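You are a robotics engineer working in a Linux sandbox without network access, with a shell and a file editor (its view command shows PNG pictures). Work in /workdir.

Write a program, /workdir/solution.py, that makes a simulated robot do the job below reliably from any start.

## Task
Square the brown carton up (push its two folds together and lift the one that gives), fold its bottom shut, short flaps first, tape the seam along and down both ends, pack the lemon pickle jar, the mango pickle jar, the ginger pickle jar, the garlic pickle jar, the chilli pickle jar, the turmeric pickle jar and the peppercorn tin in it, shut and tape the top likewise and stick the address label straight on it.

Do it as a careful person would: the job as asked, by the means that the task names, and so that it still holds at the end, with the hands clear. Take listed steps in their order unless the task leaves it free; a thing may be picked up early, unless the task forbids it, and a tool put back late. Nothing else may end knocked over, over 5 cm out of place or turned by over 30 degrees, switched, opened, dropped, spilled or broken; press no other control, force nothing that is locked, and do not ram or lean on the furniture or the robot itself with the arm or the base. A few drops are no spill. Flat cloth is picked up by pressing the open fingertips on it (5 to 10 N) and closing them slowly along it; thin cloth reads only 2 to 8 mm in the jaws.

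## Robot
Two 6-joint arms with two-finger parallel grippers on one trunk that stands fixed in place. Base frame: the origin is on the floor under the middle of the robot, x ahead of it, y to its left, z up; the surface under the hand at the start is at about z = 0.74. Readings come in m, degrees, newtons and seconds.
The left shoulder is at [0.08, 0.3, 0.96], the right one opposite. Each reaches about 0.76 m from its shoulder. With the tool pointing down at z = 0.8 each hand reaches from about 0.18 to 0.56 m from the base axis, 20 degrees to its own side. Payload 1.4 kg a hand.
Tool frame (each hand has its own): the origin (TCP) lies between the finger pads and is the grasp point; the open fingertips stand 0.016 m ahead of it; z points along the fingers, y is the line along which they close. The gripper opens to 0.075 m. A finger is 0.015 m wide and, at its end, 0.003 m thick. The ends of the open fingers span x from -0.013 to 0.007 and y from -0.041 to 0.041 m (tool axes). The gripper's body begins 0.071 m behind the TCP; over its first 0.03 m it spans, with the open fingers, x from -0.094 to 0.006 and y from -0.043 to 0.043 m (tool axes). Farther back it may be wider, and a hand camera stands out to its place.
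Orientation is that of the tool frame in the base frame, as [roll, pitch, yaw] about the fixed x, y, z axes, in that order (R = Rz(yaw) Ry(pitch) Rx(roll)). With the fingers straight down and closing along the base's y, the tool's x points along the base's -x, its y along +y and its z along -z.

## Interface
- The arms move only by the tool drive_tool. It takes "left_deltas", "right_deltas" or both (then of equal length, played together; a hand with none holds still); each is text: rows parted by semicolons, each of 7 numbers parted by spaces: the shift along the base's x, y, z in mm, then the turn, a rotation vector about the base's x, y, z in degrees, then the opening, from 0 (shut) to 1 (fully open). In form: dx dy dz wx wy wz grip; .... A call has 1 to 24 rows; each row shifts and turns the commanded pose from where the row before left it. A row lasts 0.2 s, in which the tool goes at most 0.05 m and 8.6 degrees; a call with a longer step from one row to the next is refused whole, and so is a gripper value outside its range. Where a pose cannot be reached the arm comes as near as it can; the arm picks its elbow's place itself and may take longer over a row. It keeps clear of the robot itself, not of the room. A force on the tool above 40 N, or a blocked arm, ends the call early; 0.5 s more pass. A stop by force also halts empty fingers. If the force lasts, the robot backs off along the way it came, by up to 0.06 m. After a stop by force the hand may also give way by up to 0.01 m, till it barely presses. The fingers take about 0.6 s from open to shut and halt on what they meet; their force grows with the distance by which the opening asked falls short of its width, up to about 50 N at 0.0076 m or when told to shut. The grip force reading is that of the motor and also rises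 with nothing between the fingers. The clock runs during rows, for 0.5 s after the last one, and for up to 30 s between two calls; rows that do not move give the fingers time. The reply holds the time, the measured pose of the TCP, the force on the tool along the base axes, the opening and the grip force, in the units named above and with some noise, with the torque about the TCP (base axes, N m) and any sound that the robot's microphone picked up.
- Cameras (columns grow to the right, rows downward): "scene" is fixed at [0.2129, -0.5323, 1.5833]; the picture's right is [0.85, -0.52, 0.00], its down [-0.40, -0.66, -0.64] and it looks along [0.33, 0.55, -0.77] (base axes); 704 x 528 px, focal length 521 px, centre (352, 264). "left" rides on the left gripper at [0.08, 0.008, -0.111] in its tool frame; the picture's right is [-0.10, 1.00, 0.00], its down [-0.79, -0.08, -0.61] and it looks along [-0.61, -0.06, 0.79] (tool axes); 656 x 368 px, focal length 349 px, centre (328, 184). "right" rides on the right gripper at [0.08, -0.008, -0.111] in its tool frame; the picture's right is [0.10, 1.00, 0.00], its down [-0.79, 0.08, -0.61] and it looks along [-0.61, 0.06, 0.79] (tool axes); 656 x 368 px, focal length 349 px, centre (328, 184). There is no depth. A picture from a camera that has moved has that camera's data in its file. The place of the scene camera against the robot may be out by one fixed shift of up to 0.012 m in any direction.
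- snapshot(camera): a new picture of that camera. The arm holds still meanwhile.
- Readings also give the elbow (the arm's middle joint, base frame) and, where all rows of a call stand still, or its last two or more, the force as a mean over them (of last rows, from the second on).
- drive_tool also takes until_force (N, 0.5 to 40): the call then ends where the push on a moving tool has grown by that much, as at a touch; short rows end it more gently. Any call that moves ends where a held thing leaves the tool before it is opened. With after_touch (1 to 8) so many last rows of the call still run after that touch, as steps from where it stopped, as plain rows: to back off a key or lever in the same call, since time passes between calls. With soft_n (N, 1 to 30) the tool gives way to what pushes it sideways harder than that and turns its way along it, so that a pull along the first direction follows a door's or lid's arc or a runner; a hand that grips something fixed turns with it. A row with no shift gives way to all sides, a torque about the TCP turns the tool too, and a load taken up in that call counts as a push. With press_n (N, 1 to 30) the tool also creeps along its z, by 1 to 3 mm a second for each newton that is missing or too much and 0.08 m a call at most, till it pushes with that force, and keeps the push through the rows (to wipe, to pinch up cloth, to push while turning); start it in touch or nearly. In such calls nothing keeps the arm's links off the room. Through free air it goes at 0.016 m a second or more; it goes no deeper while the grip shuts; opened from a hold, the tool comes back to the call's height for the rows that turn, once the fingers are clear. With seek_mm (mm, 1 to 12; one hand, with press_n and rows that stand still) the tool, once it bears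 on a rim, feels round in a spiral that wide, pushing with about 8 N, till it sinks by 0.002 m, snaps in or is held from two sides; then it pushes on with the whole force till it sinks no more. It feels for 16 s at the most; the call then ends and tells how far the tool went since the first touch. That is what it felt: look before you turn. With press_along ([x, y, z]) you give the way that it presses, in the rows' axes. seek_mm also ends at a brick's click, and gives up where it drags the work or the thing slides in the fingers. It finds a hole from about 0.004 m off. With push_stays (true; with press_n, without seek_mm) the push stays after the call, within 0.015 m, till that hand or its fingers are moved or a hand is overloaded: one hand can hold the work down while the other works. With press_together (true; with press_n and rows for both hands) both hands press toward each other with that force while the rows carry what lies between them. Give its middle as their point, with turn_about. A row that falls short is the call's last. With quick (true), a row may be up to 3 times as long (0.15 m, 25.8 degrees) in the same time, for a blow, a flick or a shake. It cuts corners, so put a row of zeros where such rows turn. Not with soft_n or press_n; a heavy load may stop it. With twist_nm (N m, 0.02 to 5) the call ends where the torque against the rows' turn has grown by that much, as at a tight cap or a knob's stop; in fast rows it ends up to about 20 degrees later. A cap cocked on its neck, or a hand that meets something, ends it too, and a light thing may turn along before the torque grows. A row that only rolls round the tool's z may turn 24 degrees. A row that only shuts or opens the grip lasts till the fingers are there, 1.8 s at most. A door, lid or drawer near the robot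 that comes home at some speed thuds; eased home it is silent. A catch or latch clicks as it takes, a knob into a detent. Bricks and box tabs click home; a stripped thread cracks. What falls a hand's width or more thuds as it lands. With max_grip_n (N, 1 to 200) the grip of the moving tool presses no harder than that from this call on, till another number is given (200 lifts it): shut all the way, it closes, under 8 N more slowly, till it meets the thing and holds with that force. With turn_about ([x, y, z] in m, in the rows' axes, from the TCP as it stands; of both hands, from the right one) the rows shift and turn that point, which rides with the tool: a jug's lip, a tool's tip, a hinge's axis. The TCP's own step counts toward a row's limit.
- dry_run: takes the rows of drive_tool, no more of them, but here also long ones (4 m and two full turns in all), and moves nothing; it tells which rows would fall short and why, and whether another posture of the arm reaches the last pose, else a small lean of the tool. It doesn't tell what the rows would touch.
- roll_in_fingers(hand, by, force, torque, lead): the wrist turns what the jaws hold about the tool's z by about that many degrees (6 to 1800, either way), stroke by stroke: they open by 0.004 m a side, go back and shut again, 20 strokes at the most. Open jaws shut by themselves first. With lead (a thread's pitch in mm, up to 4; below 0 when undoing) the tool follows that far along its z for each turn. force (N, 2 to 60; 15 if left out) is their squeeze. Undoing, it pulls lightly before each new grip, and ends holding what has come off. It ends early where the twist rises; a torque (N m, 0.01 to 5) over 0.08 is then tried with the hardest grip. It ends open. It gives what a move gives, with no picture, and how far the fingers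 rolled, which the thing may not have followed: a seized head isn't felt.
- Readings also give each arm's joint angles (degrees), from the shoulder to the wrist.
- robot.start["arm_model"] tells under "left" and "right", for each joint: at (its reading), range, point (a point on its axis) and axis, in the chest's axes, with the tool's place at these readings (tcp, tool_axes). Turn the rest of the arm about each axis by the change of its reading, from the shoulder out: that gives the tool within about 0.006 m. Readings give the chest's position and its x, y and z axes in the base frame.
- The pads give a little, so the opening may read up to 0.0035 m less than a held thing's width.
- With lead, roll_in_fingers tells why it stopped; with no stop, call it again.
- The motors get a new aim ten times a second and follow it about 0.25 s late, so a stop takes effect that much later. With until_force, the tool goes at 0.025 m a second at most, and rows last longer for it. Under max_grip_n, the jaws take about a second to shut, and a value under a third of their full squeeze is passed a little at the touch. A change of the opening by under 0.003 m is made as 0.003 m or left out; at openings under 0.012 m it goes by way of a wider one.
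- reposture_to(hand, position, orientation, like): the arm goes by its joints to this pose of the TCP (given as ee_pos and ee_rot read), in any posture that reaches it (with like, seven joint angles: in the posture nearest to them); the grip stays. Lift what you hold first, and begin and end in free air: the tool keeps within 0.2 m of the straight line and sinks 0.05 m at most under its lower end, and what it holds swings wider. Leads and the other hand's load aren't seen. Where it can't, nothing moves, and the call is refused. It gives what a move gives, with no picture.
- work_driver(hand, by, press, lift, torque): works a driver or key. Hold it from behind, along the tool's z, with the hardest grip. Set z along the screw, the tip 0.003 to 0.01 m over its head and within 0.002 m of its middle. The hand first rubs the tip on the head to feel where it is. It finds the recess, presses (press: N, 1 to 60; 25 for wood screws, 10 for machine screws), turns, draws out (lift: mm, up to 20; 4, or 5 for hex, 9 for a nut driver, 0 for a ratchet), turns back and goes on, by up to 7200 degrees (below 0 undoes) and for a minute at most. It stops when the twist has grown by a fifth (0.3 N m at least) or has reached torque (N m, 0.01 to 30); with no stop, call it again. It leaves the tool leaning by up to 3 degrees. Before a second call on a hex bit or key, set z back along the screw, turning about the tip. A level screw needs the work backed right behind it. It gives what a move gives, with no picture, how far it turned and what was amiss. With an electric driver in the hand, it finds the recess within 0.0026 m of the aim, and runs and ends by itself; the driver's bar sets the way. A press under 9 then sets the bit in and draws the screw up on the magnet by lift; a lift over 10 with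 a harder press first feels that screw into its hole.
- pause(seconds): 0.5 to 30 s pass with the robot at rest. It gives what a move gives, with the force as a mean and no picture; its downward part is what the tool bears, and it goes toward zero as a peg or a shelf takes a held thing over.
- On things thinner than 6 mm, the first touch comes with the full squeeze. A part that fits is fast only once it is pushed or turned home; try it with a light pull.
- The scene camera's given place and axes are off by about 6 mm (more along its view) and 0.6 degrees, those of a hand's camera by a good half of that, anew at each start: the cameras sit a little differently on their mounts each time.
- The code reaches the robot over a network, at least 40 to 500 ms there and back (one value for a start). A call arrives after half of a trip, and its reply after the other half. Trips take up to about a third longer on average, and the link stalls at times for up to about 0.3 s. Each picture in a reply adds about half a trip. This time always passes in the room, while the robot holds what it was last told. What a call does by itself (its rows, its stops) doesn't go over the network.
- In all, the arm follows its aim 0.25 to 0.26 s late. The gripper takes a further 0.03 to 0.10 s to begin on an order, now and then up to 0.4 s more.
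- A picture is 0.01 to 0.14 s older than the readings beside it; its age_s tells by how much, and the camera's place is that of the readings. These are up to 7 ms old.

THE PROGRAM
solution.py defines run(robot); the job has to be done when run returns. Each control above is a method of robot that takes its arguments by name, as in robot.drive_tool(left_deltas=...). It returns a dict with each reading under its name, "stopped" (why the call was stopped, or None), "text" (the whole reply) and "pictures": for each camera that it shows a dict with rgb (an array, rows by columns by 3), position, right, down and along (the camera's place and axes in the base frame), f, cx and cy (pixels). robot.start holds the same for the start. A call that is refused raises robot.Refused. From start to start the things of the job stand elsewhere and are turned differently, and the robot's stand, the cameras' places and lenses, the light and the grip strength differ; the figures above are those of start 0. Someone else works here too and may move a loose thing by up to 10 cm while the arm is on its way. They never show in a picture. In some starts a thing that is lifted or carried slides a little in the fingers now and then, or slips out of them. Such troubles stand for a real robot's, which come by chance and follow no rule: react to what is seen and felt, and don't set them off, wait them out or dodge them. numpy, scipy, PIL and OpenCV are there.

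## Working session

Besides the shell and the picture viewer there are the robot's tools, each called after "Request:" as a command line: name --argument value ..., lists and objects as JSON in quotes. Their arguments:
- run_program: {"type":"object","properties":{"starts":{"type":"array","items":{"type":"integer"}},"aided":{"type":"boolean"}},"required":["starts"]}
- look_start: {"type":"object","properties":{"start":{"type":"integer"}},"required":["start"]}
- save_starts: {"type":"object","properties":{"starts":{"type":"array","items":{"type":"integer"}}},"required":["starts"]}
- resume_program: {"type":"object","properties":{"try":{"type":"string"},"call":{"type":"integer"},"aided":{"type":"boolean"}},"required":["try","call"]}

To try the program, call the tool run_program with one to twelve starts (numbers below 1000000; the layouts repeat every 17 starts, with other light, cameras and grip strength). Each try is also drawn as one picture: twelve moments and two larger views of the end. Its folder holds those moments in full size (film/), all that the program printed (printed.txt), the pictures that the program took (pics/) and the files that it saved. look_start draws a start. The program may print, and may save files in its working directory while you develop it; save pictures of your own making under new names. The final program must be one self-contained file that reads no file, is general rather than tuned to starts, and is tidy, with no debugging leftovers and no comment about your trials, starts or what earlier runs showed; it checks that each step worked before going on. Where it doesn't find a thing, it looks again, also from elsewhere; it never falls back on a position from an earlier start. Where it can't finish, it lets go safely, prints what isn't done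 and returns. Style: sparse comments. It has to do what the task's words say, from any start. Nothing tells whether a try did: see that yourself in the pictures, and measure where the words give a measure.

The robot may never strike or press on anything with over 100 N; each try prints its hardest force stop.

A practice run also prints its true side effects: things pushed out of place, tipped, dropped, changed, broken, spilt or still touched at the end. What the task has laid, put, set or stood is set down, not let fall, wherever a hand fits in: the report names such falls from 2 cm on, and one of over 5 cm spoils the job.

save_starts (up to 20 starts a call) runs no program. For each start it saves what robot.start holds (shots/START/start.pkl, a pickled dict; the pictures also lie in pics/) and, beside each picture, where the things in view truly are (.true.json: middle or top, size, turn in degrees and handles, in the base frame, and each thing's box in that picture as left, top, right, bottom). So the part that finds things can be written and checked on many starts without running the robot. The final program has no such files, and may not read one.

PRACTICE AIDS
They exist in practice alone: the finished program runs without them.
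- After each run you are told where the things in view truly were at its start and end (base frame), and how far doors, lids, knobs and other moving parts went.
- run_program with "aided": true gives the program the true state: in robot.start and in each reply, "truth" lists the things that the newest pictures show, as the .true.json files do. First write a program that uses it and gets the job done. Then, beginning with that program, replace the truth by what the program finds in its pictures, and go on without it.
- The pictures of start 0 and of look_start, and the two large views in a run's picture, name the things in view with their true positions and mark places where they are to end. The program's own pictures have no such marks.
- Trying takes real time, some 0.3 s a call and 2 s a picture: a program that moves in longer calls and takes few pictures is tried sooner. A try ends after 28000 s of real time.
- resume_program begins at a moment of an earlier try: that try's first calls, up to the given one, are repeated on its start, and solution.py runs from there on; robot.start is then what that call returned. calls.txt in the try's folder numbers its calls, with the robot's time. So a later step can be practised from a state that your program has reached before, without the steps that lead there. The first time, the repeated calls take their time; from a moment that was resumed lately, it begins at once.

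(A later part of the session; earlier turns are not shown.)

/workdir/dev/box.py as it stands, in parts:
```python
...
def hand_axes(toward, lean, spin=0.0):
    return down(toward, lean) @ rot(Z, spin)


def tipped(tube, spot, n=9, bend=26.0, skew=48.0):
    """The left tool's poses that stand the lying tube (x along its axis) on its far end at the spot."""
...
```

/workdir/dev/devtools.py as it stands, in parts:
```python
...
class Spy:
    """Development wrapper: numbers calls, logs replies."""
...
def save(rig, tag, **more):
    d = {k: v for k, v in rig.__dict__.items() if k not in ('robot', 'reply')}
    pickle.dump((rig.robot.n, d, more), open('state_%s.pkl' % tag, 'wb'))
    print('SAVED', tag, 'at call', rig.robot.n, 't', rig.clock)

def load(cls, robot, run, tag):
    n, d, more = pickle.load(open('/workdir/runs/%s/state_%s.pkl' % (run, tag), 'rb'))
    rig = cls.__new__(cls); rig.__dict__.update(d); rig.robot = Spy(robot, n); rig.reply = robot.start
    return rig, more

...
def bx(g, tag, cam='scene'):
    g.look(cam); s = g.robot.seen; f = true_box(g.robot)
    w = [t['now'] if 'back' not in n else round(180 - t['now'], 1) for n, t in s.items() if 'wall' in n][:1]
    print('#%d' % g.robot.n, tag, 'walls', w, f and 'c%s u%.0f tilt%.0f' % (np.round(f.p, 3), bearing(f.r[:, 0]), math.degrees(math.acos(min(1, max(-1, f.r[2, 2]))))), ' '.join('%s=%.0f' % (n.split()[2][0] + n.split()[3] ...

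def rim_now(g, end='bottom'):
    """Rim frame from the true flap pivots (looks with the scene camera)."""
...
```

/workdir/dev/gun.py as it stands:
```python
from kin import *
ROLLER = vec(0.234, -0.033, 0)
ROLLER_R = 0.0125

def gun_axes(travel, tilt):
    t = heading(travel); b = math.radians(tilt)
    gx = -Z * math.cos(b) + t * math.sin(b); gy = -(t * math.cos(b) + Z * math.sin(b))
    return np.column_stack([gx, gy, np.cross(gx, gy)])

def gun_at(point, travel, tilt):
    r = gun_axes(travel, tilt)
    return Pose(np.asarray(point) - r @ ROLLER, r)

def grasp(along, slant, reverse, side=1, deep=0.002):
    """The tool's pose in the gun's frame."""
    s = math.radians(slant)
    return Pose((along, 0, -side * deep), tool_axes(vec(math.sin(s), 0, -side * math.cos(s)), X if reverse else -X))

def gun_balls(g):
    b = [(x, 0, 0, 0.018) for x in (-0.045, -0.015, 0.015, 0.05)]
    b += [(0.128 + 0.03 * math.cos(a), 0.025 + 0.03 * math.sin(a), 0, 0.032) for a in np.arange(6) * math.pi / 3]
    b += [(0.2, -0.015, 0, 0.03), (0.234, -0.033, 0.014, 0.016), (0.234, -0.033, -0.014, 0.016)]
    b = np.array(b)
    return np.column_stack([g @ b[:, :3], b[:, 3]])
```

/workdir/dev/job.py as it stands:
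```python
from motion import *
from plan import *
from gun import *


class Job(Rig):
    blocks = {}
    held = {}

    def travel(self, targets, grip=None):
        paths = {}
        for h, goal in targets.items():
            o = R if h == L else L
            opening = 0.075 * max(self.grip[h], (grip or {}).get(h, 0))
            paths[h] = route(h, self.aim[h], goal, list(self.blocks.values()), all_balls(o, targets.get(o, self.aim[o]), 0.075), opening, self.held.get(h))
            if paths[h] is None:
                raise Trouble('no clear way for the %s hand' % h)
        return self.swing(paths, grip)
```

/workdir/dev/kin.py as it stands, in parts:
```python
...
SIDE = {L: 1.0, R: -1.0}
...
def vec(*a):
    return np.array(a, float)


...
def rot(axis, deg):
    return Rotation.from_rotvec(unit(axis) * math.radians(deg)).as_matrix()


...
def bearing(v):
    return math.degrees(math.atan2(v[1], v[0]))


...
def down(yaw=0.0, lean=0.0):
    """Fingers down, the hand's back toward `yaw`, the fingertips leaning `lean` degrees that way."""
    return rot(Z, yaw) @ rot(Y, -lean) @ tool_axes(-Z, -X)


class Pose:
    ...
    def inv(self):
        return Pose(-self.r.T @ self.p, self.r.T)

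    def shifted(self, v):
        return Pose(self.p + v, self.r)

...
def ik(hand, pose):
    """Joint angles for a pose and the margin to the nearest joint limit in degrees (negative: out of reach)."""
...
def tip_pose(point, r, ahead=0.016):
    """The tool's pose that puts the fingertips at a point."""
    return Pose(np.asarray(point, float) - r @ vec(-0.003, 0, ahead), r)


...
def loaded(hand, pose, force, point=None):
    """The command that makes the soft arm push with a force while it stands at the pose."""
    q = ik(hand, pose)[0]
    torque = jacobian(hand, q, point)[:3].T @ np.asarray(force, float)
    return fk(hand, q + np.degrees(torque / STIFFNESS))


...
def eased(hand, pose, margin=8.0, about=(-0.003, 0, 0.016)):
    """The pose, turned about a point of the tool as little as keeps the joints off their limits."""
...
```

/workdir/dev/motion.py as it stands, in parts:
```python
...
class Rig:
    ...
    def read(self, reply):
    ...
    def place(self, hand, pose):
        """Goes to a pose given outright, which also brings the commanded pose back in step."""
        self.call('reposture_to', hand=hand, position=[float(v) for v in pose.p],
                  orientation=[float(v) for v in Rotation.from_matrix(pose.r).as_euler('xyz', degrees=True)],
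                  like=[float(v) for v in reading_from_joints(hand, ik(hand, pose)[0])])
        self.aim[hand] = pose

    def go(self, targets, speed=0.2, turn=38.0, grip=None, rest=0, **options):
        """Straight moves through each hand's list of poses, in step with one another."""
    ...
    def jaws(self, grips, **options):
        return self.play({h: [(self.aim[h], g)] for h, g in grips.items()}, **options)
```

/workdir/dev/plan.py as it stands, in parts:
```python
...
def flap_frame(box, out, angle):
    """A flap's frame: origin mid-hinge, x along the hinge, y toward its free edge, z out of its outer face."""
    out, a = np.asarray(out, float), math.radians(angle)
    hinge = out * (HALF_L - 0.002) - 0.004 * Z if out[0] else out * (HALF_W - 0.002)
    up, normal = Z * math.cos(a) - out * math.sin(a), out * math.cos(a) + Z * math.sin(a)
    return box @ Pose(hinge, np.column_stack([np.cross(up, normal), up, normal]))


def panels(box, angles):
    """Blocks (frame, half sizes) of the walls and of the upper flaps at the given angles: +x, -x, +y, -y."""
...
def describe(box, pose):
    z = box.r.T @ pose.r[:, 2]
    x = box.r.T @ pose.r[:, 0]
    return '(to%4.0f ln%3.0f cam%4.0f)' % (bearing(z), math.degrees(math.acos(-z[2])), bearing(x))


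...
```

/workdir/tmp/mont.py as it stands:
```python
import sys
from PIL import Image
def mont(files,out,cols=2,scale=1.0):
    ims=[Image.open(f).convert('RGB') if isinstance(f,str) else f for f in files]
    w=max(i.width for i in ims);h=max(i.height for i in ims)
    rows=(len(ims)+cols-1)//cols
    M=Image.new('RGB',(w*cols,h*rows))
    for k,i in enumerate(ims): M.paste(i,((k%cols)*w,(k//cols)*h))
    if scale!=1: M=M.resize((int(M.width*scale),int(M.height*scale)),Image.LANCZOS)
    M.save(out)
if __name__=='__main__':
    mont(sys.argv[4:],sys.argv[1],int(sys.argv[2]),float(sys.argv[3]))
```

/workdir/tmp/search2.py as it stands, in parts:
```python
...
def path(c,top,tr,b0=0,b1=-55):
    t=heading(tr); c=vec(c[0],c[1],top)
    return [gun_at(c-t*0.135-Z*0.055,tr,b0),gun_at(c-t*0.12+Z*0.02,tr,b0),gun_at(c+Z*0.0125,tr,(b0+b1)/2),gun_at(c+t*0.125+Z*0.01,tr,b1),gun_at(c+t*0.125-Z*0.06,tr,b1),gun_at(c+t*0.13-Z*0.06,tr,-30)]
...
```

Request:
resume_program --try "033_start6" --call 125 --aided true

```text
start 6: the program ran to its end; ended at 237 s after 38 calls; force stops 1, the hardest at 40 N; side effects: pc mango on the floor; pc gun was pushed out of place; pc carton is still touched; pc carton back is still touched; pc carton back bottom is still touched; pc carton front bottom is still touched; picture: runs/034_start6/film.png
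truly, at the start (base frame, m): brown carton middle [0.435, 0.03, 0.742], turned -90.0 degrees; lemon pickle jar middle [0.26, 0.24, 0.775], turned -124.0 degrees; brown carton inside top [0.393, 0.03, 0.823], turned -90.0 degrees; mango pickle jar middle [0.376, 0.186, 0.775], turned -51.0 degrees; ginger pickle jar middle [0.609, 0.344, 0.775], turned -44.0 degrees; garlic pickle jar middle [0.402, 0.403, 0.775], turned 85.0 degrees; chilli pickle jar middle [0.565, 0.22, 0.775], turned 149.0 degrees; turmeric pickle jar middle [0.604, 0.131, 0.775], turned -24.0 degrees; peppercorn tin middle [0.643, 0.263, 0.766], turned 78.0 degrees; address label middle [0.65, -0.31, 0.815], turned -90.0 degrees; brown carton back bottom flap middle [0.346, -0.13, 0.751], turned to 0.0 degrees (shut 90.0, open 0.0); brown carton front bottom flap middle [0.346, 0.03, 0.742], turned to 0.0 degrees (shut 90.0, open 0.0); brown carton left bottom flap middle [0.35, 0.06, 0.748], turned to 0.0 degrees (shut 90.0, open 0.0); brown carton right bottom flap middle [0.35, -0.16, 0.745], turned to -0.0 degrees (shut 90.0, open 0.0); brown carton back wall middle [0.435, -0.13, 0.751], turned to 178.0 degrees (shut 90.0, open 0.0); brown carton left wall middle [0.435, 0.06, 0.748], turned to 2.0 degrees (shut 90.0, open 0.0)
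truly, at the end (base frame, m): brown carton middle [0.367, -0.082, 0.894], turned -57.0 degrees; lemon pickle jar middle [0.26, 0.24, 0.775], turned -124.0 degrees; mango pickle jar middle [0.23, 0.473, 0.025], turned -90.0 degrees; address label middle [0.65, -0.31, 0.815], turned -90.0 degrees; brown carton back bottom flap middle [0.501, 0.009, 0.981], turned to 3.8 degrees (shut 90.0, open 0.0); brown carton front bottom flap middle [0.369, -0.081, 0.982], turned to 2.2 degrees (shut 90.0, open 0.0); brown carton back wall middle [0.502, 0.011, 0.893], turned to 88.8 degrees (shut 90.0, open 0.0); brown carton left bottom flap middle [0.397, 0.025, 0.938], turned to 88.9 degrees (shut 90.0, open 0.0); brown carton right bottom flap middle [0.473, -0.096, 0.934], turned to 93.9 degrees (shut 90.0, open 0.0); brown carton front top flap middle [0.366, -0.082, 0.805], turned to -0.5 degrees (shut 90.0, open 0.0); brown carton left wall middle [0.374, 0.058, 0.893], turned to 91.2 degrees (shut 90.0, open 0.0); brown carton right wall middle [0.496, -0.129, 0.893], turned to 91.2 degrees (shut 90.0, open 0.0); brown carton right top flap middle [0.495, -0.129, 0.808], turned to -0.0 degrees (shut 90.0, open 0.0); carton leaflet middle [0.784, 0.03, 0.873], turned -90.0 degrees; red tape gun middle [0.487, -0.43, 0.769], turned 5.0 degrees; label feeder middle [0.676, -0.31, 0.777], turned -90.0 degrees
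truly, parts that move: brown carton back bottom flap turns from 90 (shut) to 0 (open) degrees: 0 at the start, -1 to 15.1 on the way, 3.8 at the end; brown carton front bottom flap turns from 90 (shut) to 0 (open) degrees: 0 at the start, 0 to 9.9 on the way, 2.2 at the end; brown carton left bottom flap turns from 90 (shut) to 0 (open) degrees: 0 at the start, 0 to 155.8 on the way, 88.9 at the end; brown carton right bottom flap turns from 90 (shut) to 0 (open) degrees: -0 at the start, -0 to 162.5 on the way, 93.9 at the end; brown carton back wall turns from 90 (shut) to 0 (open) degrees: 178 at the start, 88.8 to 178 on the way, 88.8 at the end; brown carton left wall turns from 90 (shut) to 0 (open) degrees: 2 at the start, 2 to 91.2 on the way, 91.2 at the end; brown carton right wall turns from 90 (shut) to 0 (open) degrees: 90 at the start, 87.6 to 91.2 on the way, 91.2 at the end; brown carton right top flap turns from 90 (shut) to 0 (open) degrees: -0 at the start, -0 to -0 on the way, -0 at the end
#129 start walls [90.3] c[ 0.408 -0.008  0.869] u120 tilt180 bb=-1 bt=1 fb=0 ft=0 lb=89 rb=94 rt=-0 
8.647191859831398 Pose([ 0.5282 -0.3967  0.8266], z[ 0.163  0.611 -0.775] x[-0.03   0.788  0.615])
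21.491780507969708 Pose([ 0.5227 -0.4412  0.8019], z[ 0.474 -0.017 -0.88 ] x[-0.094 -0.995 -0.031])
#140 held walls [90.7] c[ 0.411 -0.005  0.87 ] u118 tilt180 bb=5 fb=0 lb=89 rb=94 
#144 moved walls [87.6] c[ 0.446 -0.032  0.869] u122 tilt180 bb=1 fb=0 lb=89 rb=94 
  [145 drive_tool] stopped in row 1 (right hand): the force on the tool passed its limit at 40 N (the readings are from after the stop); the commanded pose is now the me 
SAVED moved at call 145 t 213.2
['(to 162 ln 48 cam   4)', '(to 147 ln 60 cam  16)', '(to 147 ln 60 cam  16)'] [[0.94, 0.98, 0.95, 1.0, 1.0, 1.0, 1.0]]
['(to -78 ln 36 cam 180)', '(to -78 ln 36 cam 180)', '(to -78 ln 36 cam 180)'] [[1.0, 1.0, 1.0, 1.0, 1.0, 1.0, 1.0]]
#149 far walls [87.6] c[ 0.445 -0.033  0.869] u122 tilt180 bb=1 fb=0 ft=0 lb=89 rb=94 rt=-0 
SAVED far at call 149 t 222.6
#151 fold -10 walls [87.6] c[ 0.445 -0.033  0.869] u122 tilt180 bb=1 fb=0 ft=0 lb=89 rb=94 rt=-0 
   F [ 4.8 -1.   0.7] [-2.3 -1.3 -1.5] [array([  3.,   1., -17.]), array([-9.,  3., -3.])]
#153 fold 10 walls [87.6] c[ 0.442 -0.035  0.87 ] u123 tilt180 bb=2 fb=2 ft=1 lb=89 rb=94 rt=-0 
   F [-3.1 -0.1 -0.9] [-3.1 -2.1 -1.3] [array([10.,  5., -8.]), array([-11.,  -0.,  -6.])]
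#155 fold 30 walls [87.6] c[ 0.443 -0.034  0.869] u123 tilt180 bb=7 fb=10 ft=2 lb=89 rb=94 rt=-0 
   F [11.5  3.8  3.1] [-7.2 -4.6  1.1] [array([35., 18., -5.]), array([-22.,  -9.,  -9.])]
#157 fold 50 walls [87.6] c[ 0.445 -0.033  0.869] u123 tilt180 bb=8 fb=5 ft=-0 lb=89 rb=94 rt=-0 
   F [8.7 6.2 3.6] [-8.3 -4.5  3.2] [array([50., 20.,  5.]), array([-32., -16., -13.])]
#159 fold 70 walls [87.6] c[ 0.445 -0.033  0.869] u123 tilt180 bb=10 fb=5 ft=0 lb=89 rb=94 rt=-0 
   F [7.4 4.4 4.7] [-9.5 -5.2  6.6] [array([57., 19., 14.]), array([-36., -18., -10.])]
#161 fold 88 walls [87.6] c[ 0.449 -0.03   0.869] u123 tilt180 bb=15 fb=4 ft=-4 lb=89 rb=94 rt=-0 
   F [10.7  6.4  7.1] [-10.8  -5.7  16.8] [array([62., 17., 26.]), array([-32., -14.,  12.])]
SAVED in at call 161 t 233.7
#163 free walls [91.2] c[ 0.435 -0.037  0.893] u124 tilt179 bb=4 fb=2 ft=-0 lb=89 rb=94 rt=-0 
SAVED long at call 163 t 236.1
```

```bash
cd /workdir; ls runs/034_start6/pics | grep right.png; python - <<'E'
import sys,glob; sys.path.insert(0,'/workdir/dev')
from viz import *
fs=sorted(glob.glob('runs/034_start6/pics/*right.png'))[-2:]
im=Image.new('RGB',(984,552*2))
for i,f in enumerate(fs): im.paste(Image.open(f).convert('RGB').resize((984,552),Image.LANCZOS),(0,552*i))
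im.save('tmp/a.png')
E
```

```text
172_right.png
176_right.png
```

View /workdir/tmp/a.png

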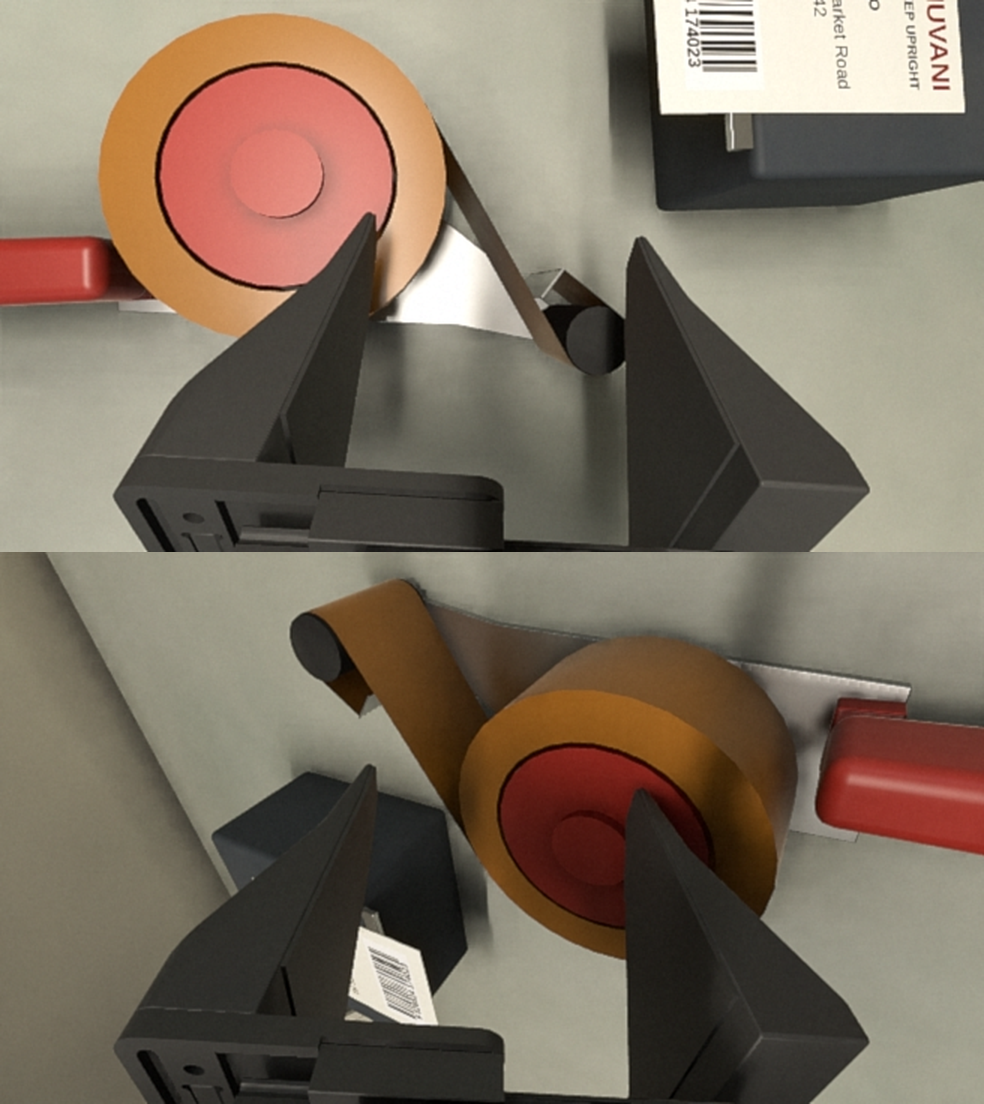

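```bash
cd /workdir; cat >> dev/job.py <<'E'

    def tip(self, hand):
        return self.pose[hand] @ vec(-0.003, 0, 0.016)

    def fold(self, box, flaps, start, end, force, step=16.0, report=None):
        """Each hand's fingertip turns its flap, never far ahead of where the flaps have got to."""
        now, push = {h: start for h in flaps}, {h: 0.0 for h in flaps}
        for _ in range(16):
            aim = min(end, min(now.values()) + step)
            targets = {}
            for h, (out, spot, axes) in flaps.items():
                to = max(aim, min(end, now[h]))
                frame = flap_frame(box, out, to)
                need = force(to) + push[h]
                targets[h] = loaded(h, eased(h, tip_pose(frame @ spot(to), axes(to)), 14), -need * flap_frame(box, out, (to + now[h]) / 2).r[:, 2])
            self.go(targets, speed=0.1)
            for h, (out, spot, axes) in flaps.items():
                p = flap_frame(box, out, 0).inv() @ self.tip(h)
                angle = math.degrees(math.atan2(-p[2], p[1]) + math.asin(min(1.0, spot(aim)[2] / math.hypot(p[1], p[2]))))
                push[h] = float(np.clip(push[h] + 0.1 * (aim - angle), -4, 5))
                now[h] = angle
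            if report:
                report(aim, now, push)
            if aim >= end and min(now.values()) > end - 7:
                return True
        return False
E
cat > solution.py <<'E'
import sys; sys.path.insert(0,'/workdir/dev')
from job import *
from devtools import *
def run(robot):
    g=Job(Spy(robot,125))
    g.place(L,g.pose[L]); g.place(R,g.pose[R])
    box=rim_now(g); bx(g,'start')
    g.go({h:eased(h,g.aim[h].shifted(0.08*Z),15) for h in (L,R)})
    g.blocks={'box':(box,vec(0.115,0.085,0.085))}
    g.travel({R:tip_pose(vec(0.33,-0.27,0.95),down(20,20))})
    tube=Pose((0.45,-0.05,0.82))
    a=tipped(tube,box,bend=22)[2][-1]; spot=Pose((0.455,-0.045,0.916),rot(Z,127)); b=tipped(tube,spot,bend=22)[2][-1]
    g.travel({L:a.shifted(-0.03*a.r[:,2]+0.06*Z)},grip={L:0.6}); g.go({L:a},speed=0.08,rest=1); g.jaws({L:0}); bx(g,'held')
    g.go({L:[a.shifted(0.018*Z),b.shifted(0.018*Z),b]},speed=0.06,rest=1); g.jaws({L:0.5}); g.go({L:b.shifted(-0.04*b.r[:,2]+0.07*Z)}); bx(g,'moved')
    g.jaws({L:0}); save(g,'moved')
    box=rim_now(g); g.blocks={'box':(box,vec(0.115,0.085,0.085))}
    flaps={}; seam=bearing(box.r[:,0])
    for h,axes in ((L,hand_axes(seam+155,55,0)),(R,down(seam-78,36))):
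        out=-Y*SIDE[h]; along=np.sign(flap_frame(box,out,0).r[:,0]@box.r[:,0])*0.02
        flaps[h]=(out,lambda a,along=along:vec(along,0.064,0.005),lambda a,axes=axes:axes)
        print(describe(box,Pose((0,0,0),axes)))
        g.travel({h:eased(h,tip_pose(flap_frame(box,out,0)@vec(along,0.064,0.03),axes),14)})
    bx(g,'far'); save(g,'far')
    def rep(aim,now,push):
        bx(g,'fold %d'%aim); print('    ',[(round(now[h]),round(push[h],1),np.round(box.inv()@g.tip(h),3)[1:].tolist(),np.round(box.r.T@g.force[h])[1:].tolist()) for h in (L,R)])
    print(g.fold(box,flaps,-14,90,lambda a:np.interp(a,(0,12,90),(0,8,6)),report=rep))
    save(g,'in')
    g.go({h:[eased(h,tip_pose(flap_frame(box,o,a)@s(a),x(a)),14) for a in (70,45,25)] for h,(o,s,x) in flaps.items()},speed=0.1); bx(g,'free'); save(g,'long')
E
```

```text
(no output)
```

Request:
resume_program --try "033_start6" --call 125 --aided true

```text
start 6: the program ran to its end; ended at 233 s after 53 calls; force stops 0; side effects: pc mango on the floor; pc carton back bottom is still touched; pc mango was dropped, not set down; picture: runs/035_start6/film.png
truly, at the start (base frame, m): brown carton middle [0.435, 0.03, 0.742], turned -90.0 degrees; lemon pickle jar middle [0.26, 0.24, 0.775], turned -124.0 degrees; brown carton inside top [0.393, 0.03, 0.823], turned -90.0 degrees; mango pickle jar middle [0.376, 0.186, 0.775], turned -51.0 degrees; ginger pickle jar middle [0.609, 0.344, 0.775], turned -44.0 degrees; garlic pickle jar middle [0.402, 0.403, 0.775], turned 85.0 degrees; chilli pickle jar middle [0.565, 0.22, 0.775], turned 149.0 degrees; turmeric pickle jar middle [0.604, 0.131, 0.775], turned -24.0 degrees; peppercorn tin middle [0.643, 0.263, 0.766], turned 78.0 degrees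; address label middle [0.65, -0.31, 0.815], turned -90.0 degrees; brown carton back bottom flap middle [0.346, -0.13, 0.751], turned to 0.0 degrees (shut 90.0, open 0.0); brown carton front bottom flap middle [0.346, 0.03, 0.742], turned to 0.0 degrees (shut 90.0, open 0.0); brown carton left bottom flap middle [0.35, 0.06, 0.748], turned to 0.0 degrees (shut 90.0, open 0.0); brown carton right bottom flap middle [0.35, -0.16, 0.745], turned to -0.0 degrees (shut 90.0, open 0.0); brown carton back wall middle [0.435, -0.13, 0.751], turned to 178.0 degrees (shut 90.0, open 0.0); brown carton left wall middle [0.435, 0.06, 0.748], turned to 2.0 degrees (shut 90.0, open 0.0)
truly, at the end (base frame, m): brown carton middle [0.402, -0.073, 0.869], turned -55.0 degrees; lemon pickle jar middle [0.26, 0.24, 0.775], turned -124.0 degrees; brown carton inside top [0.469, -0.026, 0.911], turned -55.0 degrees; mango pickle jar middle [0.23, 0.473, 0.025], turned -90.0 degrees; ginger pickle jar middle [0.609, 0.344, 0.775], turned -44.0 degrees; garlic pickle jar middle [0.402, 0.403, 0.775], turned 85.0 degrees; peppercorn tin middle [0.643, 0.263, 0.766], turned 78.0 degrees; address label middle [0.65, -0.31, 0.815], turned -90.0 degrees; brown carton front bottom flap middle [0.406, -0.07, 0.958], turned to 7.0 degrees (shut 90.0, open 0.0); brown carton back bottom flap middle [0.521, 0.002, 0.951], turned to 34.2 degrees (shut 90.0, open 0.0); brown carton left bottom flap middle [0.429, 0.029, 0.914], turned to 88.9 degrees (shut 90.0, open 0.0); brown carton back wall middle [0.54, 0.015, 0.869], turned to 92.2 degrees (shut 90.0, open 0.0); brown carton right bottom flap middle [0.513, -0.087, 0.91], turned to 93.9 degrees (shut 90.0, open 0.0); brown carton left wall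 middle [0.408, 0.063, 0.869], turned to 87.8 degrees (shut 90.0, open 0.0); brown carton right wall middle [0.535, -0.121, 0.869], turned to 87.8 degrees (shut 90.0, open 0.0); brown carton front top flap middle [0.402, -0.072, 0.78], turned to 0.9 degrees (shut 90.0, open 0.0)
truly, parts that move: brown carton back bottom flap turns from 90 (shut) to 0 (open) degrees: 0 at the start, -1 to 53.4 on the way, 34.2 at the end; brown carton front bottom flap turns from 90 (shut) to 0 (open) degrees: 0 at the start, 0 to 17.8 on the way, 7 at the end; brown carton left bottom flap turns from 90 (shut) to 0 (open) degrees: 0 at the start, 0 to 89.2 on the way, 88.9 at the end; brown carton right bottom flap turns from 90 (shut) to 0 (open) degrees: -0 at the start, -0 to 94.1 on the way, 93.9 at the end; brown carton back wall turns from 90 (shut) to 0 (open) degrees: 178 at the start, 89.5 to 178 on the way, 92.2 at the end; brown carton left wall turns from 90 (shut) to 0 (open) degrees: 2 at the start, 2 to 90.5 on the way, 87.8 at the end; brown carton right wall turns from 90 (shut) to 0 (open) degrees: 90.3 at the start, 87.6 to 90.5 on the way, 87.8 at the end; brown carton right top flap turns from 90 (shut) to 0 (open) degrees: -0 at the start, -0 to -0 on the way, -0 at the end
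0, -1.0])]
#152 fold 31 walls [87.6] c[ 0.453 -0.04   0.869] u124 tilt179 bb=20 fb=17 ft=0 lb=89 rb=94 
     [(26, 0.3, [-0.059, 0.051], [-10.0, 4.0]), (18, 3.2, [0.069, 0.044], [11.0, -0.0])]
#154 fold 34 walls [87.6] c[ 0.454 -0.039  0.869] u124 tilt179 bb=22 fb=17 ft=-0 lb=89 rb=94 
     [(28, 0.9, [-0.057, 0.05], [-5.0, 2.0]), (20, 4.6, [0.07, 0.038], [13.0, -0.0])]
#156 fold 35 walls [87.6] c[ 0.455 -0.039  0.869] u124 tilt179 bb=24 fb=17 ft=-0 lb=89 rb=94 
     [(29, 1.6, [-0.056, 0.049], [-9.0, 4.0]), (22, 5.0, [0.07, 0.034], [12.0, -0.0])]
#158 fold 37 walls [87.6] c[ 0.455 -0.039  0.869] u124 tilt179 bb=30 fb=17 ft=-1 lb=89 rb=94 
     [(33, 2.1, [-0.053, 0.048], [-11.0, 4.0]), (24, 5.0, [0.069, 0.032], [14.0, 1.0])]
#160 fold 39 walls [87.6] c[ 0.455 -0.039  0.869] u124 tilt179 bb=34 fb=17 ft=-1 lb=89 rb=94 
     [(37, 2.4, [-0.05, 0.045], [-10.0, 4.0]), (24, 5.0, [0.07, 0.03], [7.0, 3.0])]
#162 fold 40 walls [87.6] c[ 0.456 -0.039  0.869] u124 tilt179 bb=36 fb=17 ft=-1 lb=89 rb=94 
     [(38, 2.7, [-0.05, 0.045], [-9.0, 5.0]), (25, 5.0, [0.07, 0.03], [14.0, 1.0])]
#164 fold 40 walls [87.6] c[ 0.456 -0.038  0.869] u124 tilt179 bb=41 fb=17 ft=-1 lb=89 rb=94 
     [(42, 2.6, [-0.047, 0.042], [-9.0, 5.0]), (25, 5.0, [0.07, 0.03], [11.0, 3.0])]
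#166 fold 41 walls [87.6] c[ 0.456 -0.038  0.869] u124 tilt179 bb=42 fb=17 ft=-1 lb=89 rb=94 
     [(43, 2.4, [-0.046, 0.042], [-8.0, 5.0]), (26, 5.0, [0.069, 0.03], [9.0, 3.0])]
#168 fold 41 walls [87.6] c[ 0.456 -0.038  0.869] u124 tilt179 bb=42 fb=17 ft=-1 lb=89 rb=94 
     [(43, 2.3, [-0.046, 0.042], [-8.0, 4.0]), (26, 5.0, [0.069, 0.03], [11.0, 3.0])]
#170 fold 41 walls [87.6] c[ 0.456 -0.038  0.869] u124 tilt179 bb=44 fb=17 ft=-1 lb=89 rb=94 
     [(45, 2.0, [-0.045, 0.04], [-6.0, 4.0]), (26, 5.0, [0.069, 0.03], [11.0, 3.0])]
#172 fold 41 walls [87.6] c[ 0.457 -0.038  0.869] u124 tilt179 bb=46 fb=17 ft=-1 lb=89 rb=94 
     [(46, 1.5, [-0.045, 0.039], [-6.0, 5.0]), (27, 5.0, [0.068, 0.03], [10.0, 2.0])]
#174 fold 43 walls [87.6] c[ 0.458 -0.037  0.869] u124 tilt179 bb=50 fb=17 ft=-1 lb=89 rb=94 
     [(48, 1.0, [-0.044, 0.037], [-9.0, 5.0]), (31, 5.0, [0.067, 0.027], [9.0, 2.0])]
#176 fold 46 walls [87.6] c[ 0.459 -0.036  0.869] u124 tilt179 bb=53 fb=18 ft=-2 lb=89 rb=94 
     [(50, 0.8, [-0.044, 0.036], [-8.0, 5.0]), (37, 5.0, [0.066, 0.023], [14.0, 2.0])]
False
SAVED in at call 176 t 229.8
#178 free walls [87.8] c[ 0.471 -0.029  0.869] u124 tilt180 bb=34 fb=7 lb=89 rb=94 
SAVED long at call 178 t 232.4
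```

```bash
cd /workdir; grep -n "SAVED\|moved" runs/035_start6/printed.txt | cut -c1-150; cat > solution.py <<'E'
import sys; sys.path.insert(0,'/workdir/dev')
from job import *
from devtools import *
def run(robot):
    g,_=load(Job,robot,'035_start6','moved')
    box=rim_now(g); g.blocks={'box':(box,vec(0.115,0.085,0.085))}
    P={}
    A=((60,0.07,30),(90,0.06,28),(110,0.06,26),(135,0.054,20),(163,0.05,13))
    for h in (L,R):
        out=X*SIDE[h]
        P[h]=[loaded(h,eased(h,tip_pose(flap_frame(box,out,a)@vec(0,r,0.005),down(bearing(box.r@-out),ln)),14),-flap_frame(box,out,a).r[:,2]*np.clip((a-80)*0.08,0,6)) for a,r,ln in A]
        print([round(ik(h,p)[1]) for p in P[h]])
    g.blocks={'a%d'%i:b for i,b in enumerate(panels(box,(90,90,0,0)))}
    for h in P: g.travel({h:P[h][0]},grip={h:0})
    for k in range(3):
        g.go({h:P[h][1:] for h in P},speed=0.1,rest=1+8*(k==1)); bx(g,'in')
        g.go({h:P[h][-2::-1] for h in P},speed=0.15); bx(g,'free')
    save(g,'short')
    box=rim_now(g)
    flaps={}; seam=bearing(box.r[:,0])
    for h,axes in ((L,hand_axes(seam+155,55,0)),(R,down(seam-78,36))):
        out=-Y*SIDE[h]; along=np.sign(flap_frame(box,out,0).r[:,0]@box.r[:,0])*0.02
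        flaps[h]=(out,lambda a,along=along:vec(along,0.064,0.005),lambda a,axes=axes:axes)
        g.travel({h:eased(h,tip_pose(flap_frame(box,out,0)@vec(along,0.064,0.03),axes),14)})
    bx(g,'far'); save(g,'far')
    def rep(aim,now,push):
        bx(g,'fold %d'%aim); print('    ',[(round(now[h]),round(push[h],1),np.round(box.inv()@g.tip(h),3)[1:].tolist(),np.round(box.r.T@g.force[h])[1:].tolist()) for h in (L,R)])
    print(g.fold(box,flaps,-14,90,lambda a:np.interp(a,(0,12,90),(0,8,6)),report=rep))
    save(g,'in')
    g.go({h:[eased(h,tip_pose(flap_frame(box,o,a)@s(a),x(a)),14) for a in (70,45,25)] for h,(o,s,x) in flaps.items()},speed=0.1); bx(g,'free'); save(g,'long')
E
```

```text
3:#139 moved walls [87.6] c[ 0.456 -0.036  0.869] u125 tilt180 bb=2 fb=0 lb=89 rb=94 
4:SAVED moved at call 140 t 202.5
8:SAVED far at call 144 t 206.7
42:SAVED in at call 176 t 229.8
44:SAVED long at call 178 t 232.4
```

Request:
resume_program --try "035_start6" --call 140 --aided true

```text
start 6: the program ran to its end; ended at 259 s after 53 calls; force stops 0; side effects: pc mango on the floor; pc carton back bottom is still touched; pc carton front bottom is still touched; pc mango was dropped, not set down; picture: runs/036_start6/film.png
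truly, at the start (base frame, m): brown carton middle [0.435, 0.03, 0.742], turned -90.0 degrees; lemon pickle jar middle [0.26, 0.24, 0.775], turned -124.0 degrees; brown carton inside top [0.393, 0.03, 0.823], turned -90.0 degrees; mango pickle jar middle [0.376, 0.186, 0.775], turned -51.0 degrees; ginger pickle jar middle [0.609, 0.344, 0.775], turned -44.0 degrees; garlic pickle jar middle [0.402, 0.403, 0.775], turned 85.0 degrees; chilli pickle jar middle [0.565, 0.22, 0.775], turned 149.0 degrees; turmeric pickle jar middle [0.604, 0.131, 0.775], turned -24.0 degrees; peppercorn tin middle [0.643, 0.263, 0.766], turned 78.0 degrees; address label middle [0.65, -0.31, 0.815], turned -90.0 degrees; brown carton back bottom flap middle [0.346, -0.13, 0.751], turned to 0.0 degrees (shut 90.0, open 0.0); brown carton front bottom flap middle [0.346, 0.03, 0.742], turned to 0.0 degrees (shut 90.0, open 0.0); brown carton left bottom flap middle [0.35, 0.06, 0.748], turned to 0.0 degrees (shut 90.0, open 0.0); brown carton right bottom flap middle [0.35, -0.16, 0.745], turned to -0.0 degrees (shut 90.0, open 0.0); brown carton back wall middle [0.435, -0.13, 0.751], turned to 178.0 degrees (shut 90.0, open 0.0); brown carton left wall middle [0.435, 0.06, 0.748], turned to 2.0 degrees (shut 90.0, open 0.0)
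truly, at the end (base frame, m): brown carton middle [0.404, -0.089, 0.871], turned -51.0 degrees; lemon pickle jar middle [0.26, 0.24, 0.775], turned -124.0 degrees; brown carton inside top [0.467, -0.037, 0.912], turned -51.0 degrees; mango pickle jar middle [0.23, 0.473, 0.025], turned -90.0 degrees; garlic pickle jar middle [0.402, 0.403, 0.775], turned 85.0 degrees; peppercorn tin middle [0.643, 0.263, 0.766], turned 78.0 degrees; address label middle [0.65, -0.31, 0.815], turned -90.0 degrees; brown carton front bottom flap middle [0.409, -0.084, 0.959], turned to 8.7 degrees (shut 90.0, open 0.0); brown carton back bottom flap middle [0.522, -0.001, 0.954], turned to 24.4 degrees (shut 90.0, open 0.0); brown carton left bottom flap middle [0.423, 0.015, 0.908], turned to 98.0 degrees (shut 90.0, open 0.0); brown carton back wall middle [0.535, 0.009, 0.869], turned to 92.4 degrees (shut 90.0, open 0.0); brown carton right bottom flap middle [0.516, -0.094, 0.907], turned to 99.6 degrees (shut 90.0, open 0.0); brown carton left wall middle [0.399, 0.047, 0.87], turned to 87.6 degrees (shut 90.0, open 0.0); brown carton right wall middle [0.54, -0.127, 0.87], turned to 87.6 degrees (shut 90.0, open 0.0); brown carton front top flap middle [0.402, -0.09, 0.782], turned to -1.3 degrees (shut 90.0, open 0.0); brown carton right top flap middle [0.539, -0.127, 0.785], turned to -0.0 degrees (shut 90.0, open 0.0)
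truly, parts that move: brown carton back bottom flap turns from 90 (shut) to 0 (open) degrees: 0 at the start, -1 to 37.7 on the way, 24.4 at the end; brown carton front bottom flap turns from 90 (shut) to 0 (open) degrees: 0 at the start, 0 to 16.1 on the way, 8.7 at the end; brown carton left bottom flap turns from 90 (shut) to 0 (open) degrees: 0 at the start, 0 to 162.9 on the way, 98 at the end; brown carton right bottom flap turns from 90 (shut) to 0 (open) degrees: -0 at the start, -0 to 164.6 on the way, 99.6 at the end; brown carton back wall turns from 90 (shut) to 0 (open) degrees: 178 at the start, 88.2 to 178 on the way, 92.4 at the end; brown carton left wall turns from 90 (shut) to 0 (open) degrees: 2 at the start, 2 to 91.8 on the way, 87.6 at the end; brown carton right wall turns from 90 (shut) to 0 (open) degrees: 90.3 at the start, 87.6 to 91.8 on the way, 87.6 at the end; brown carton right top flap turns from 90 (shut) to 0 (open) degrees: -0 at the start, -0 to -0 on the way, -0 at the end
walls [89.3] c[ 0.458 -0.047  0.869] u128 tilt179 bb=19 fb=16 ft=0 lb=98 rb=100 
     [(26, 0.0, [-0.059, 0.051], [-5.0, -0.0]), (16, 3.4, [0.071, 0.044], [10.0, -1.0])]
#169 fold 31 walls [89.3] c[ 0.459 -0.047  0.869] u128 tilt179 bb=21 fb=16 ft=-0 lb=98 rb=100 
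     [(27, 0.5, [-0.057, 0.05], [-5.0, 2.0]), (17, 4.9, [0.07, 0.042], [10.0, 1.0])]
#171 fold 33 walls [89.3] c[ 0.46  -0.046  0.869] u127 tilt179 bb=23 fb=16 ft=-1 lb=98 rb=100 
     [(28, 0.9, [-0.057, 0.05], [-6.0, -0.0]), (19, 5.0, [0.07, 0.039], [12.0, 1.0])]
#173 fold 35 walls [89.3] c[ 0.46  -0.046  0.869] u127 tilt179 bb=24 fb=16 ft=-1 lb=98 rb=100 
     [(29, 1.5, [-0.056, 0.05], [-10.0, 3.0]), (20, 5.0, [0.07, 0.036], [15.0, -0.0])]
#175 fold 36 walls [89.3] c[ 0.46  -0.046  0.869] u127 tilt179 bb=28 fb=16 ft=-1 lb=98 rb=100 
     [(32, 1.9, [-0.053, 0.048], [-10.0, 3.0]), (21, 5.0, [0.07, 0.034], [13.0, 1.0])]
#177 fold 37 walls [89.3] c[ 0.461 -0.046  0.869] u127 tilt179 bb=31 fb=16 ft=-1 lb=98 rb=100 
     [(35, 2.1, [-0.052, 0.047], [-9.0, 4.0]), (21, 5.0, [0.07, 0.034], [11.0, 2.0])]
#179 fold 36 walls [89.3] c[ 0.461 -0.046  0.869] u127 tilt179 bb=34 fb=16 ft=-1 lb=98 rb=100 
     [(37, 2.1, [-0.05, 0.046], [-10.0, 5.0]), (21, 5.0, [0.07, 0.034], [11.0, 2.0])]
#181 fold 36 walls [89.3] c[ 0.461 -0.046  0.869] u127 tilt179 bb=34 fb=16 ft=-1 lb=98 rb=100 
     [(37, 2.0, [-0.049, 0.045], [-6.0, 3.0]), (21, 5.0, [0.07, 0.034], [12.0, 1.0])]
#183 fold 36 walls [89.2] c[ 0.461 -0.046  0.869] u127 tilt179 bb=36 fb=16 ft=-1 lb=98 rb=100 
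     [(39, 1.8, [-0.048, 0.045], [-8.0, 4.0]), (21, 5.0, [0.07, 0.034], [11.0, 1.0])]
#185 fold 37 walls [89.2] c[ 0.461 -0.045  0.869] u127 tilt179 bb=37 fb=16 ft=-1 lb=98 rb=100 
     [(39, 1.6, [-0.048, 0.044], [-9.0, 4.0]), (21, 5.0, [0.07, 0.034], [11.0, 1.0])]
#187 fold 37 walls [89.2] c[ 0.461 -0.045  0.869] u127 tilt179 bb=37 fb=16 ft=-1 lb=98 rb=100 
     [(39, 1.4, [-0.048, 0.044], [-9.0, 3.0]), (22, 5.0, [0.07, 0.034], [14.0, -2.0])]
#189 fold 38 walls [89.2] c[ 0.461 -0.045  0.869] u127 tilt179 bb=38 fb=16 ft=-1 lb=98 rb=100 
     [(40, 1.2, [-0.048, 0.044], [-7.0, 3.0]), (22, 5.0, [0.07, 0.034], [10.0, 1.0])]
#191 fold 38 walls [89.2] c[ 0.461 -0.045  0.869] u127 tilt179 bb=38 fb=16 ft=-1 lb=98 rb=100 
     [(39, 1.1, [-0.048, 0.044], [-9.0, 3.0]), (22, 5.0, [0.07, 0.034], [9.0, 2.0])]
False
SAVED in at call 191 t 256.1
#193 free walls [87.6] c[ 0.468 -0.04   0.87 ] u128 tilt179 bb=24 fb=9 ft=-1 lb=98 rb=100 
SAVED long at call 193 t 258.5
```

```bash
cd /workdir; grep -n "SAVED\|free\| in " runs/036_start6/printed.txt | cut -c1-150; python - <<'E'
s=open('dev/job.py').read()
s=s[:s.index('    def fold(')]+'''    def fold(self, box, flaps, end, force, reach=0.066, step=16.0, report=None):
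        """Each hand's fingertip turns its flap, never far ahead of where the flaps have got to."""
        def felt(h):
            p = flap_frame(box, flaps[h][0], 0).inv() @ self.tip(h)
            r = math.hypot(p[1], p[2])
            return math.degrees(math.atan2(-p[2], p[1]) + math.asin(min(1.0, 0.004 / r))), r

        now = {h: felt(h)[0] for h in flaps}
        push = {h: 0.0 for h in flaps}
        bias = {h: (self.aim[h].p - self.pose[h].p) * Z for h in flaps}
        for _ in range(18):
            aim = min(end, min(now.values()) + step)
            targets, wanted = {}, {}
            for h, (out, along, axes) in flaps.items():
                turn = max(0.0, aim - now[h])
                wanted[h] = reach - min(0.015, 0.0005 * (now[h] - min(now.values())))
                point = flap_frame(box, out, now[h] + turn / 4) @ vec(along, wanted[h], 0.004 - wanted[h] * math.radians(0.75 * turn))
                need = max(0.0, force(now[h] + turn) + push[h])
                pose = eased(h, tip_pose(point, axes(now[h] + turn)), 14)
                targets[h] = loaded(h, pose, -need * flap_frame(box, out, now[h] + turn / 3).r[:, 2]).shifted(bias[h])
            self.go(targets, speed=0.1)
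            for h, (out, along, axes) in flaps.items():
                now[h], r = felt(h)
                push[h] = float(np.clip(push[h] + 0.1 * (aim - now[h]), -4, 5))
                bias[h] = bias[h] + 0.7 * np.clip(wanted[h] - r, -0.01, 0.01) * flap_frame(box, out, now[h]).r[:, 1]
            if report:
                report(aim, now, push)
            if aim >= end and min(now.values()) > end - 7:
                return True
        return False
'''
open('dev/job.py','w').write(s)
E
cat > solution.py <<'E'
import sys; sys.path.insert(0,'/workdir/dev')
from job import *
from devtools import *
def run(robot):
    g,_=load(Job,robot,'036_start6','far')
    box=rim_now(g)
    flaps={}; seam=bearing(box.r[:,0])
    for h,axes in ((L,hand_axes(seam+155,55,0)),(R,down(seam-78,36))):
        out=-Y*SIDE[h]; along=np.sign(flap_frame(box,out,0).r[:,0]@box.r[:,0])*0.02
        flaps[h]=(out,along,lambda a,axes=axes:axes)
    def rep(aim,now,push):
        bx(g,'fold %d'%aim); print('    ',[(round(now[h]),round(push[h],1),np.round(box.inv()@g.tip(h),3)[1:].tolist(),np.round(box.r.T@g.force[h])[1:].tolist()) for h in (L,R)])
    print(g.fold(box,flaps,90,lambda a:np.interp(a,(0,12,90),(0,7,6)),report=rep))
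    save(g,'in')
    g.go({h:[eased(h,tip_pose(flap_frame(box,o,a)@vec(s,0.07,0.005),x(a)),14) for a in (70,45,25)] for h,(o,s,x) in flaps.items()},speed=0.1); bx(g,'free'); save(g,'long')
E
```

```text
3:#145 in walls [91.4] c[ 0.461 -0.043  0.869] u127 tilt180 bb=1 bt=2 fb=0 ft=1 lb=163 rb=164 rt=-0 
4:#147 free walls [91.4] c[ 0.46  -0.044  0.869] u127 tilt179 bb=1 fb=0 ft=1 lb=94 rb=97 rt=-0 
5:#149 in walls [91.8] c[ 0.462 -0.044  0.869] u127 tilt180 bb=1 bt=2 fb=0 ft=1 lb=163 rb=164 rt=-0 
6:#151 free walls [91.7] c[ 0.461 -0.045  0.869] u127 tilt179 bb=1 fb=0 ft=1 lb=98 rb=99 rt=-0 
7:#153 in walls [91.8] c[ 0.462 -0.044  0.869] u127 tilt180 bb=1 bt=2 fb=0 ft=1 lb=162 rb=165 rt=-0 
8:#155 free walls [91.8] c[ 0.461 -0.045  0.869] u127 tilt179 bb=1 fb=0 ft=1 lb=98 rb=100 rt=-0 
9:SAVED short at call 155 t 226.5
11:SAVED far at call 159 t 233.1
45:SAVED in at call 191 t 256.1
46:#193 free walls [87.6] c[ 0.468 -0.04   0.87 ] u128 tilt179 bb=24 fb=9 ft=-1 lb=98 rb=100 
47:SAVED long at call 193 t 258.5
```

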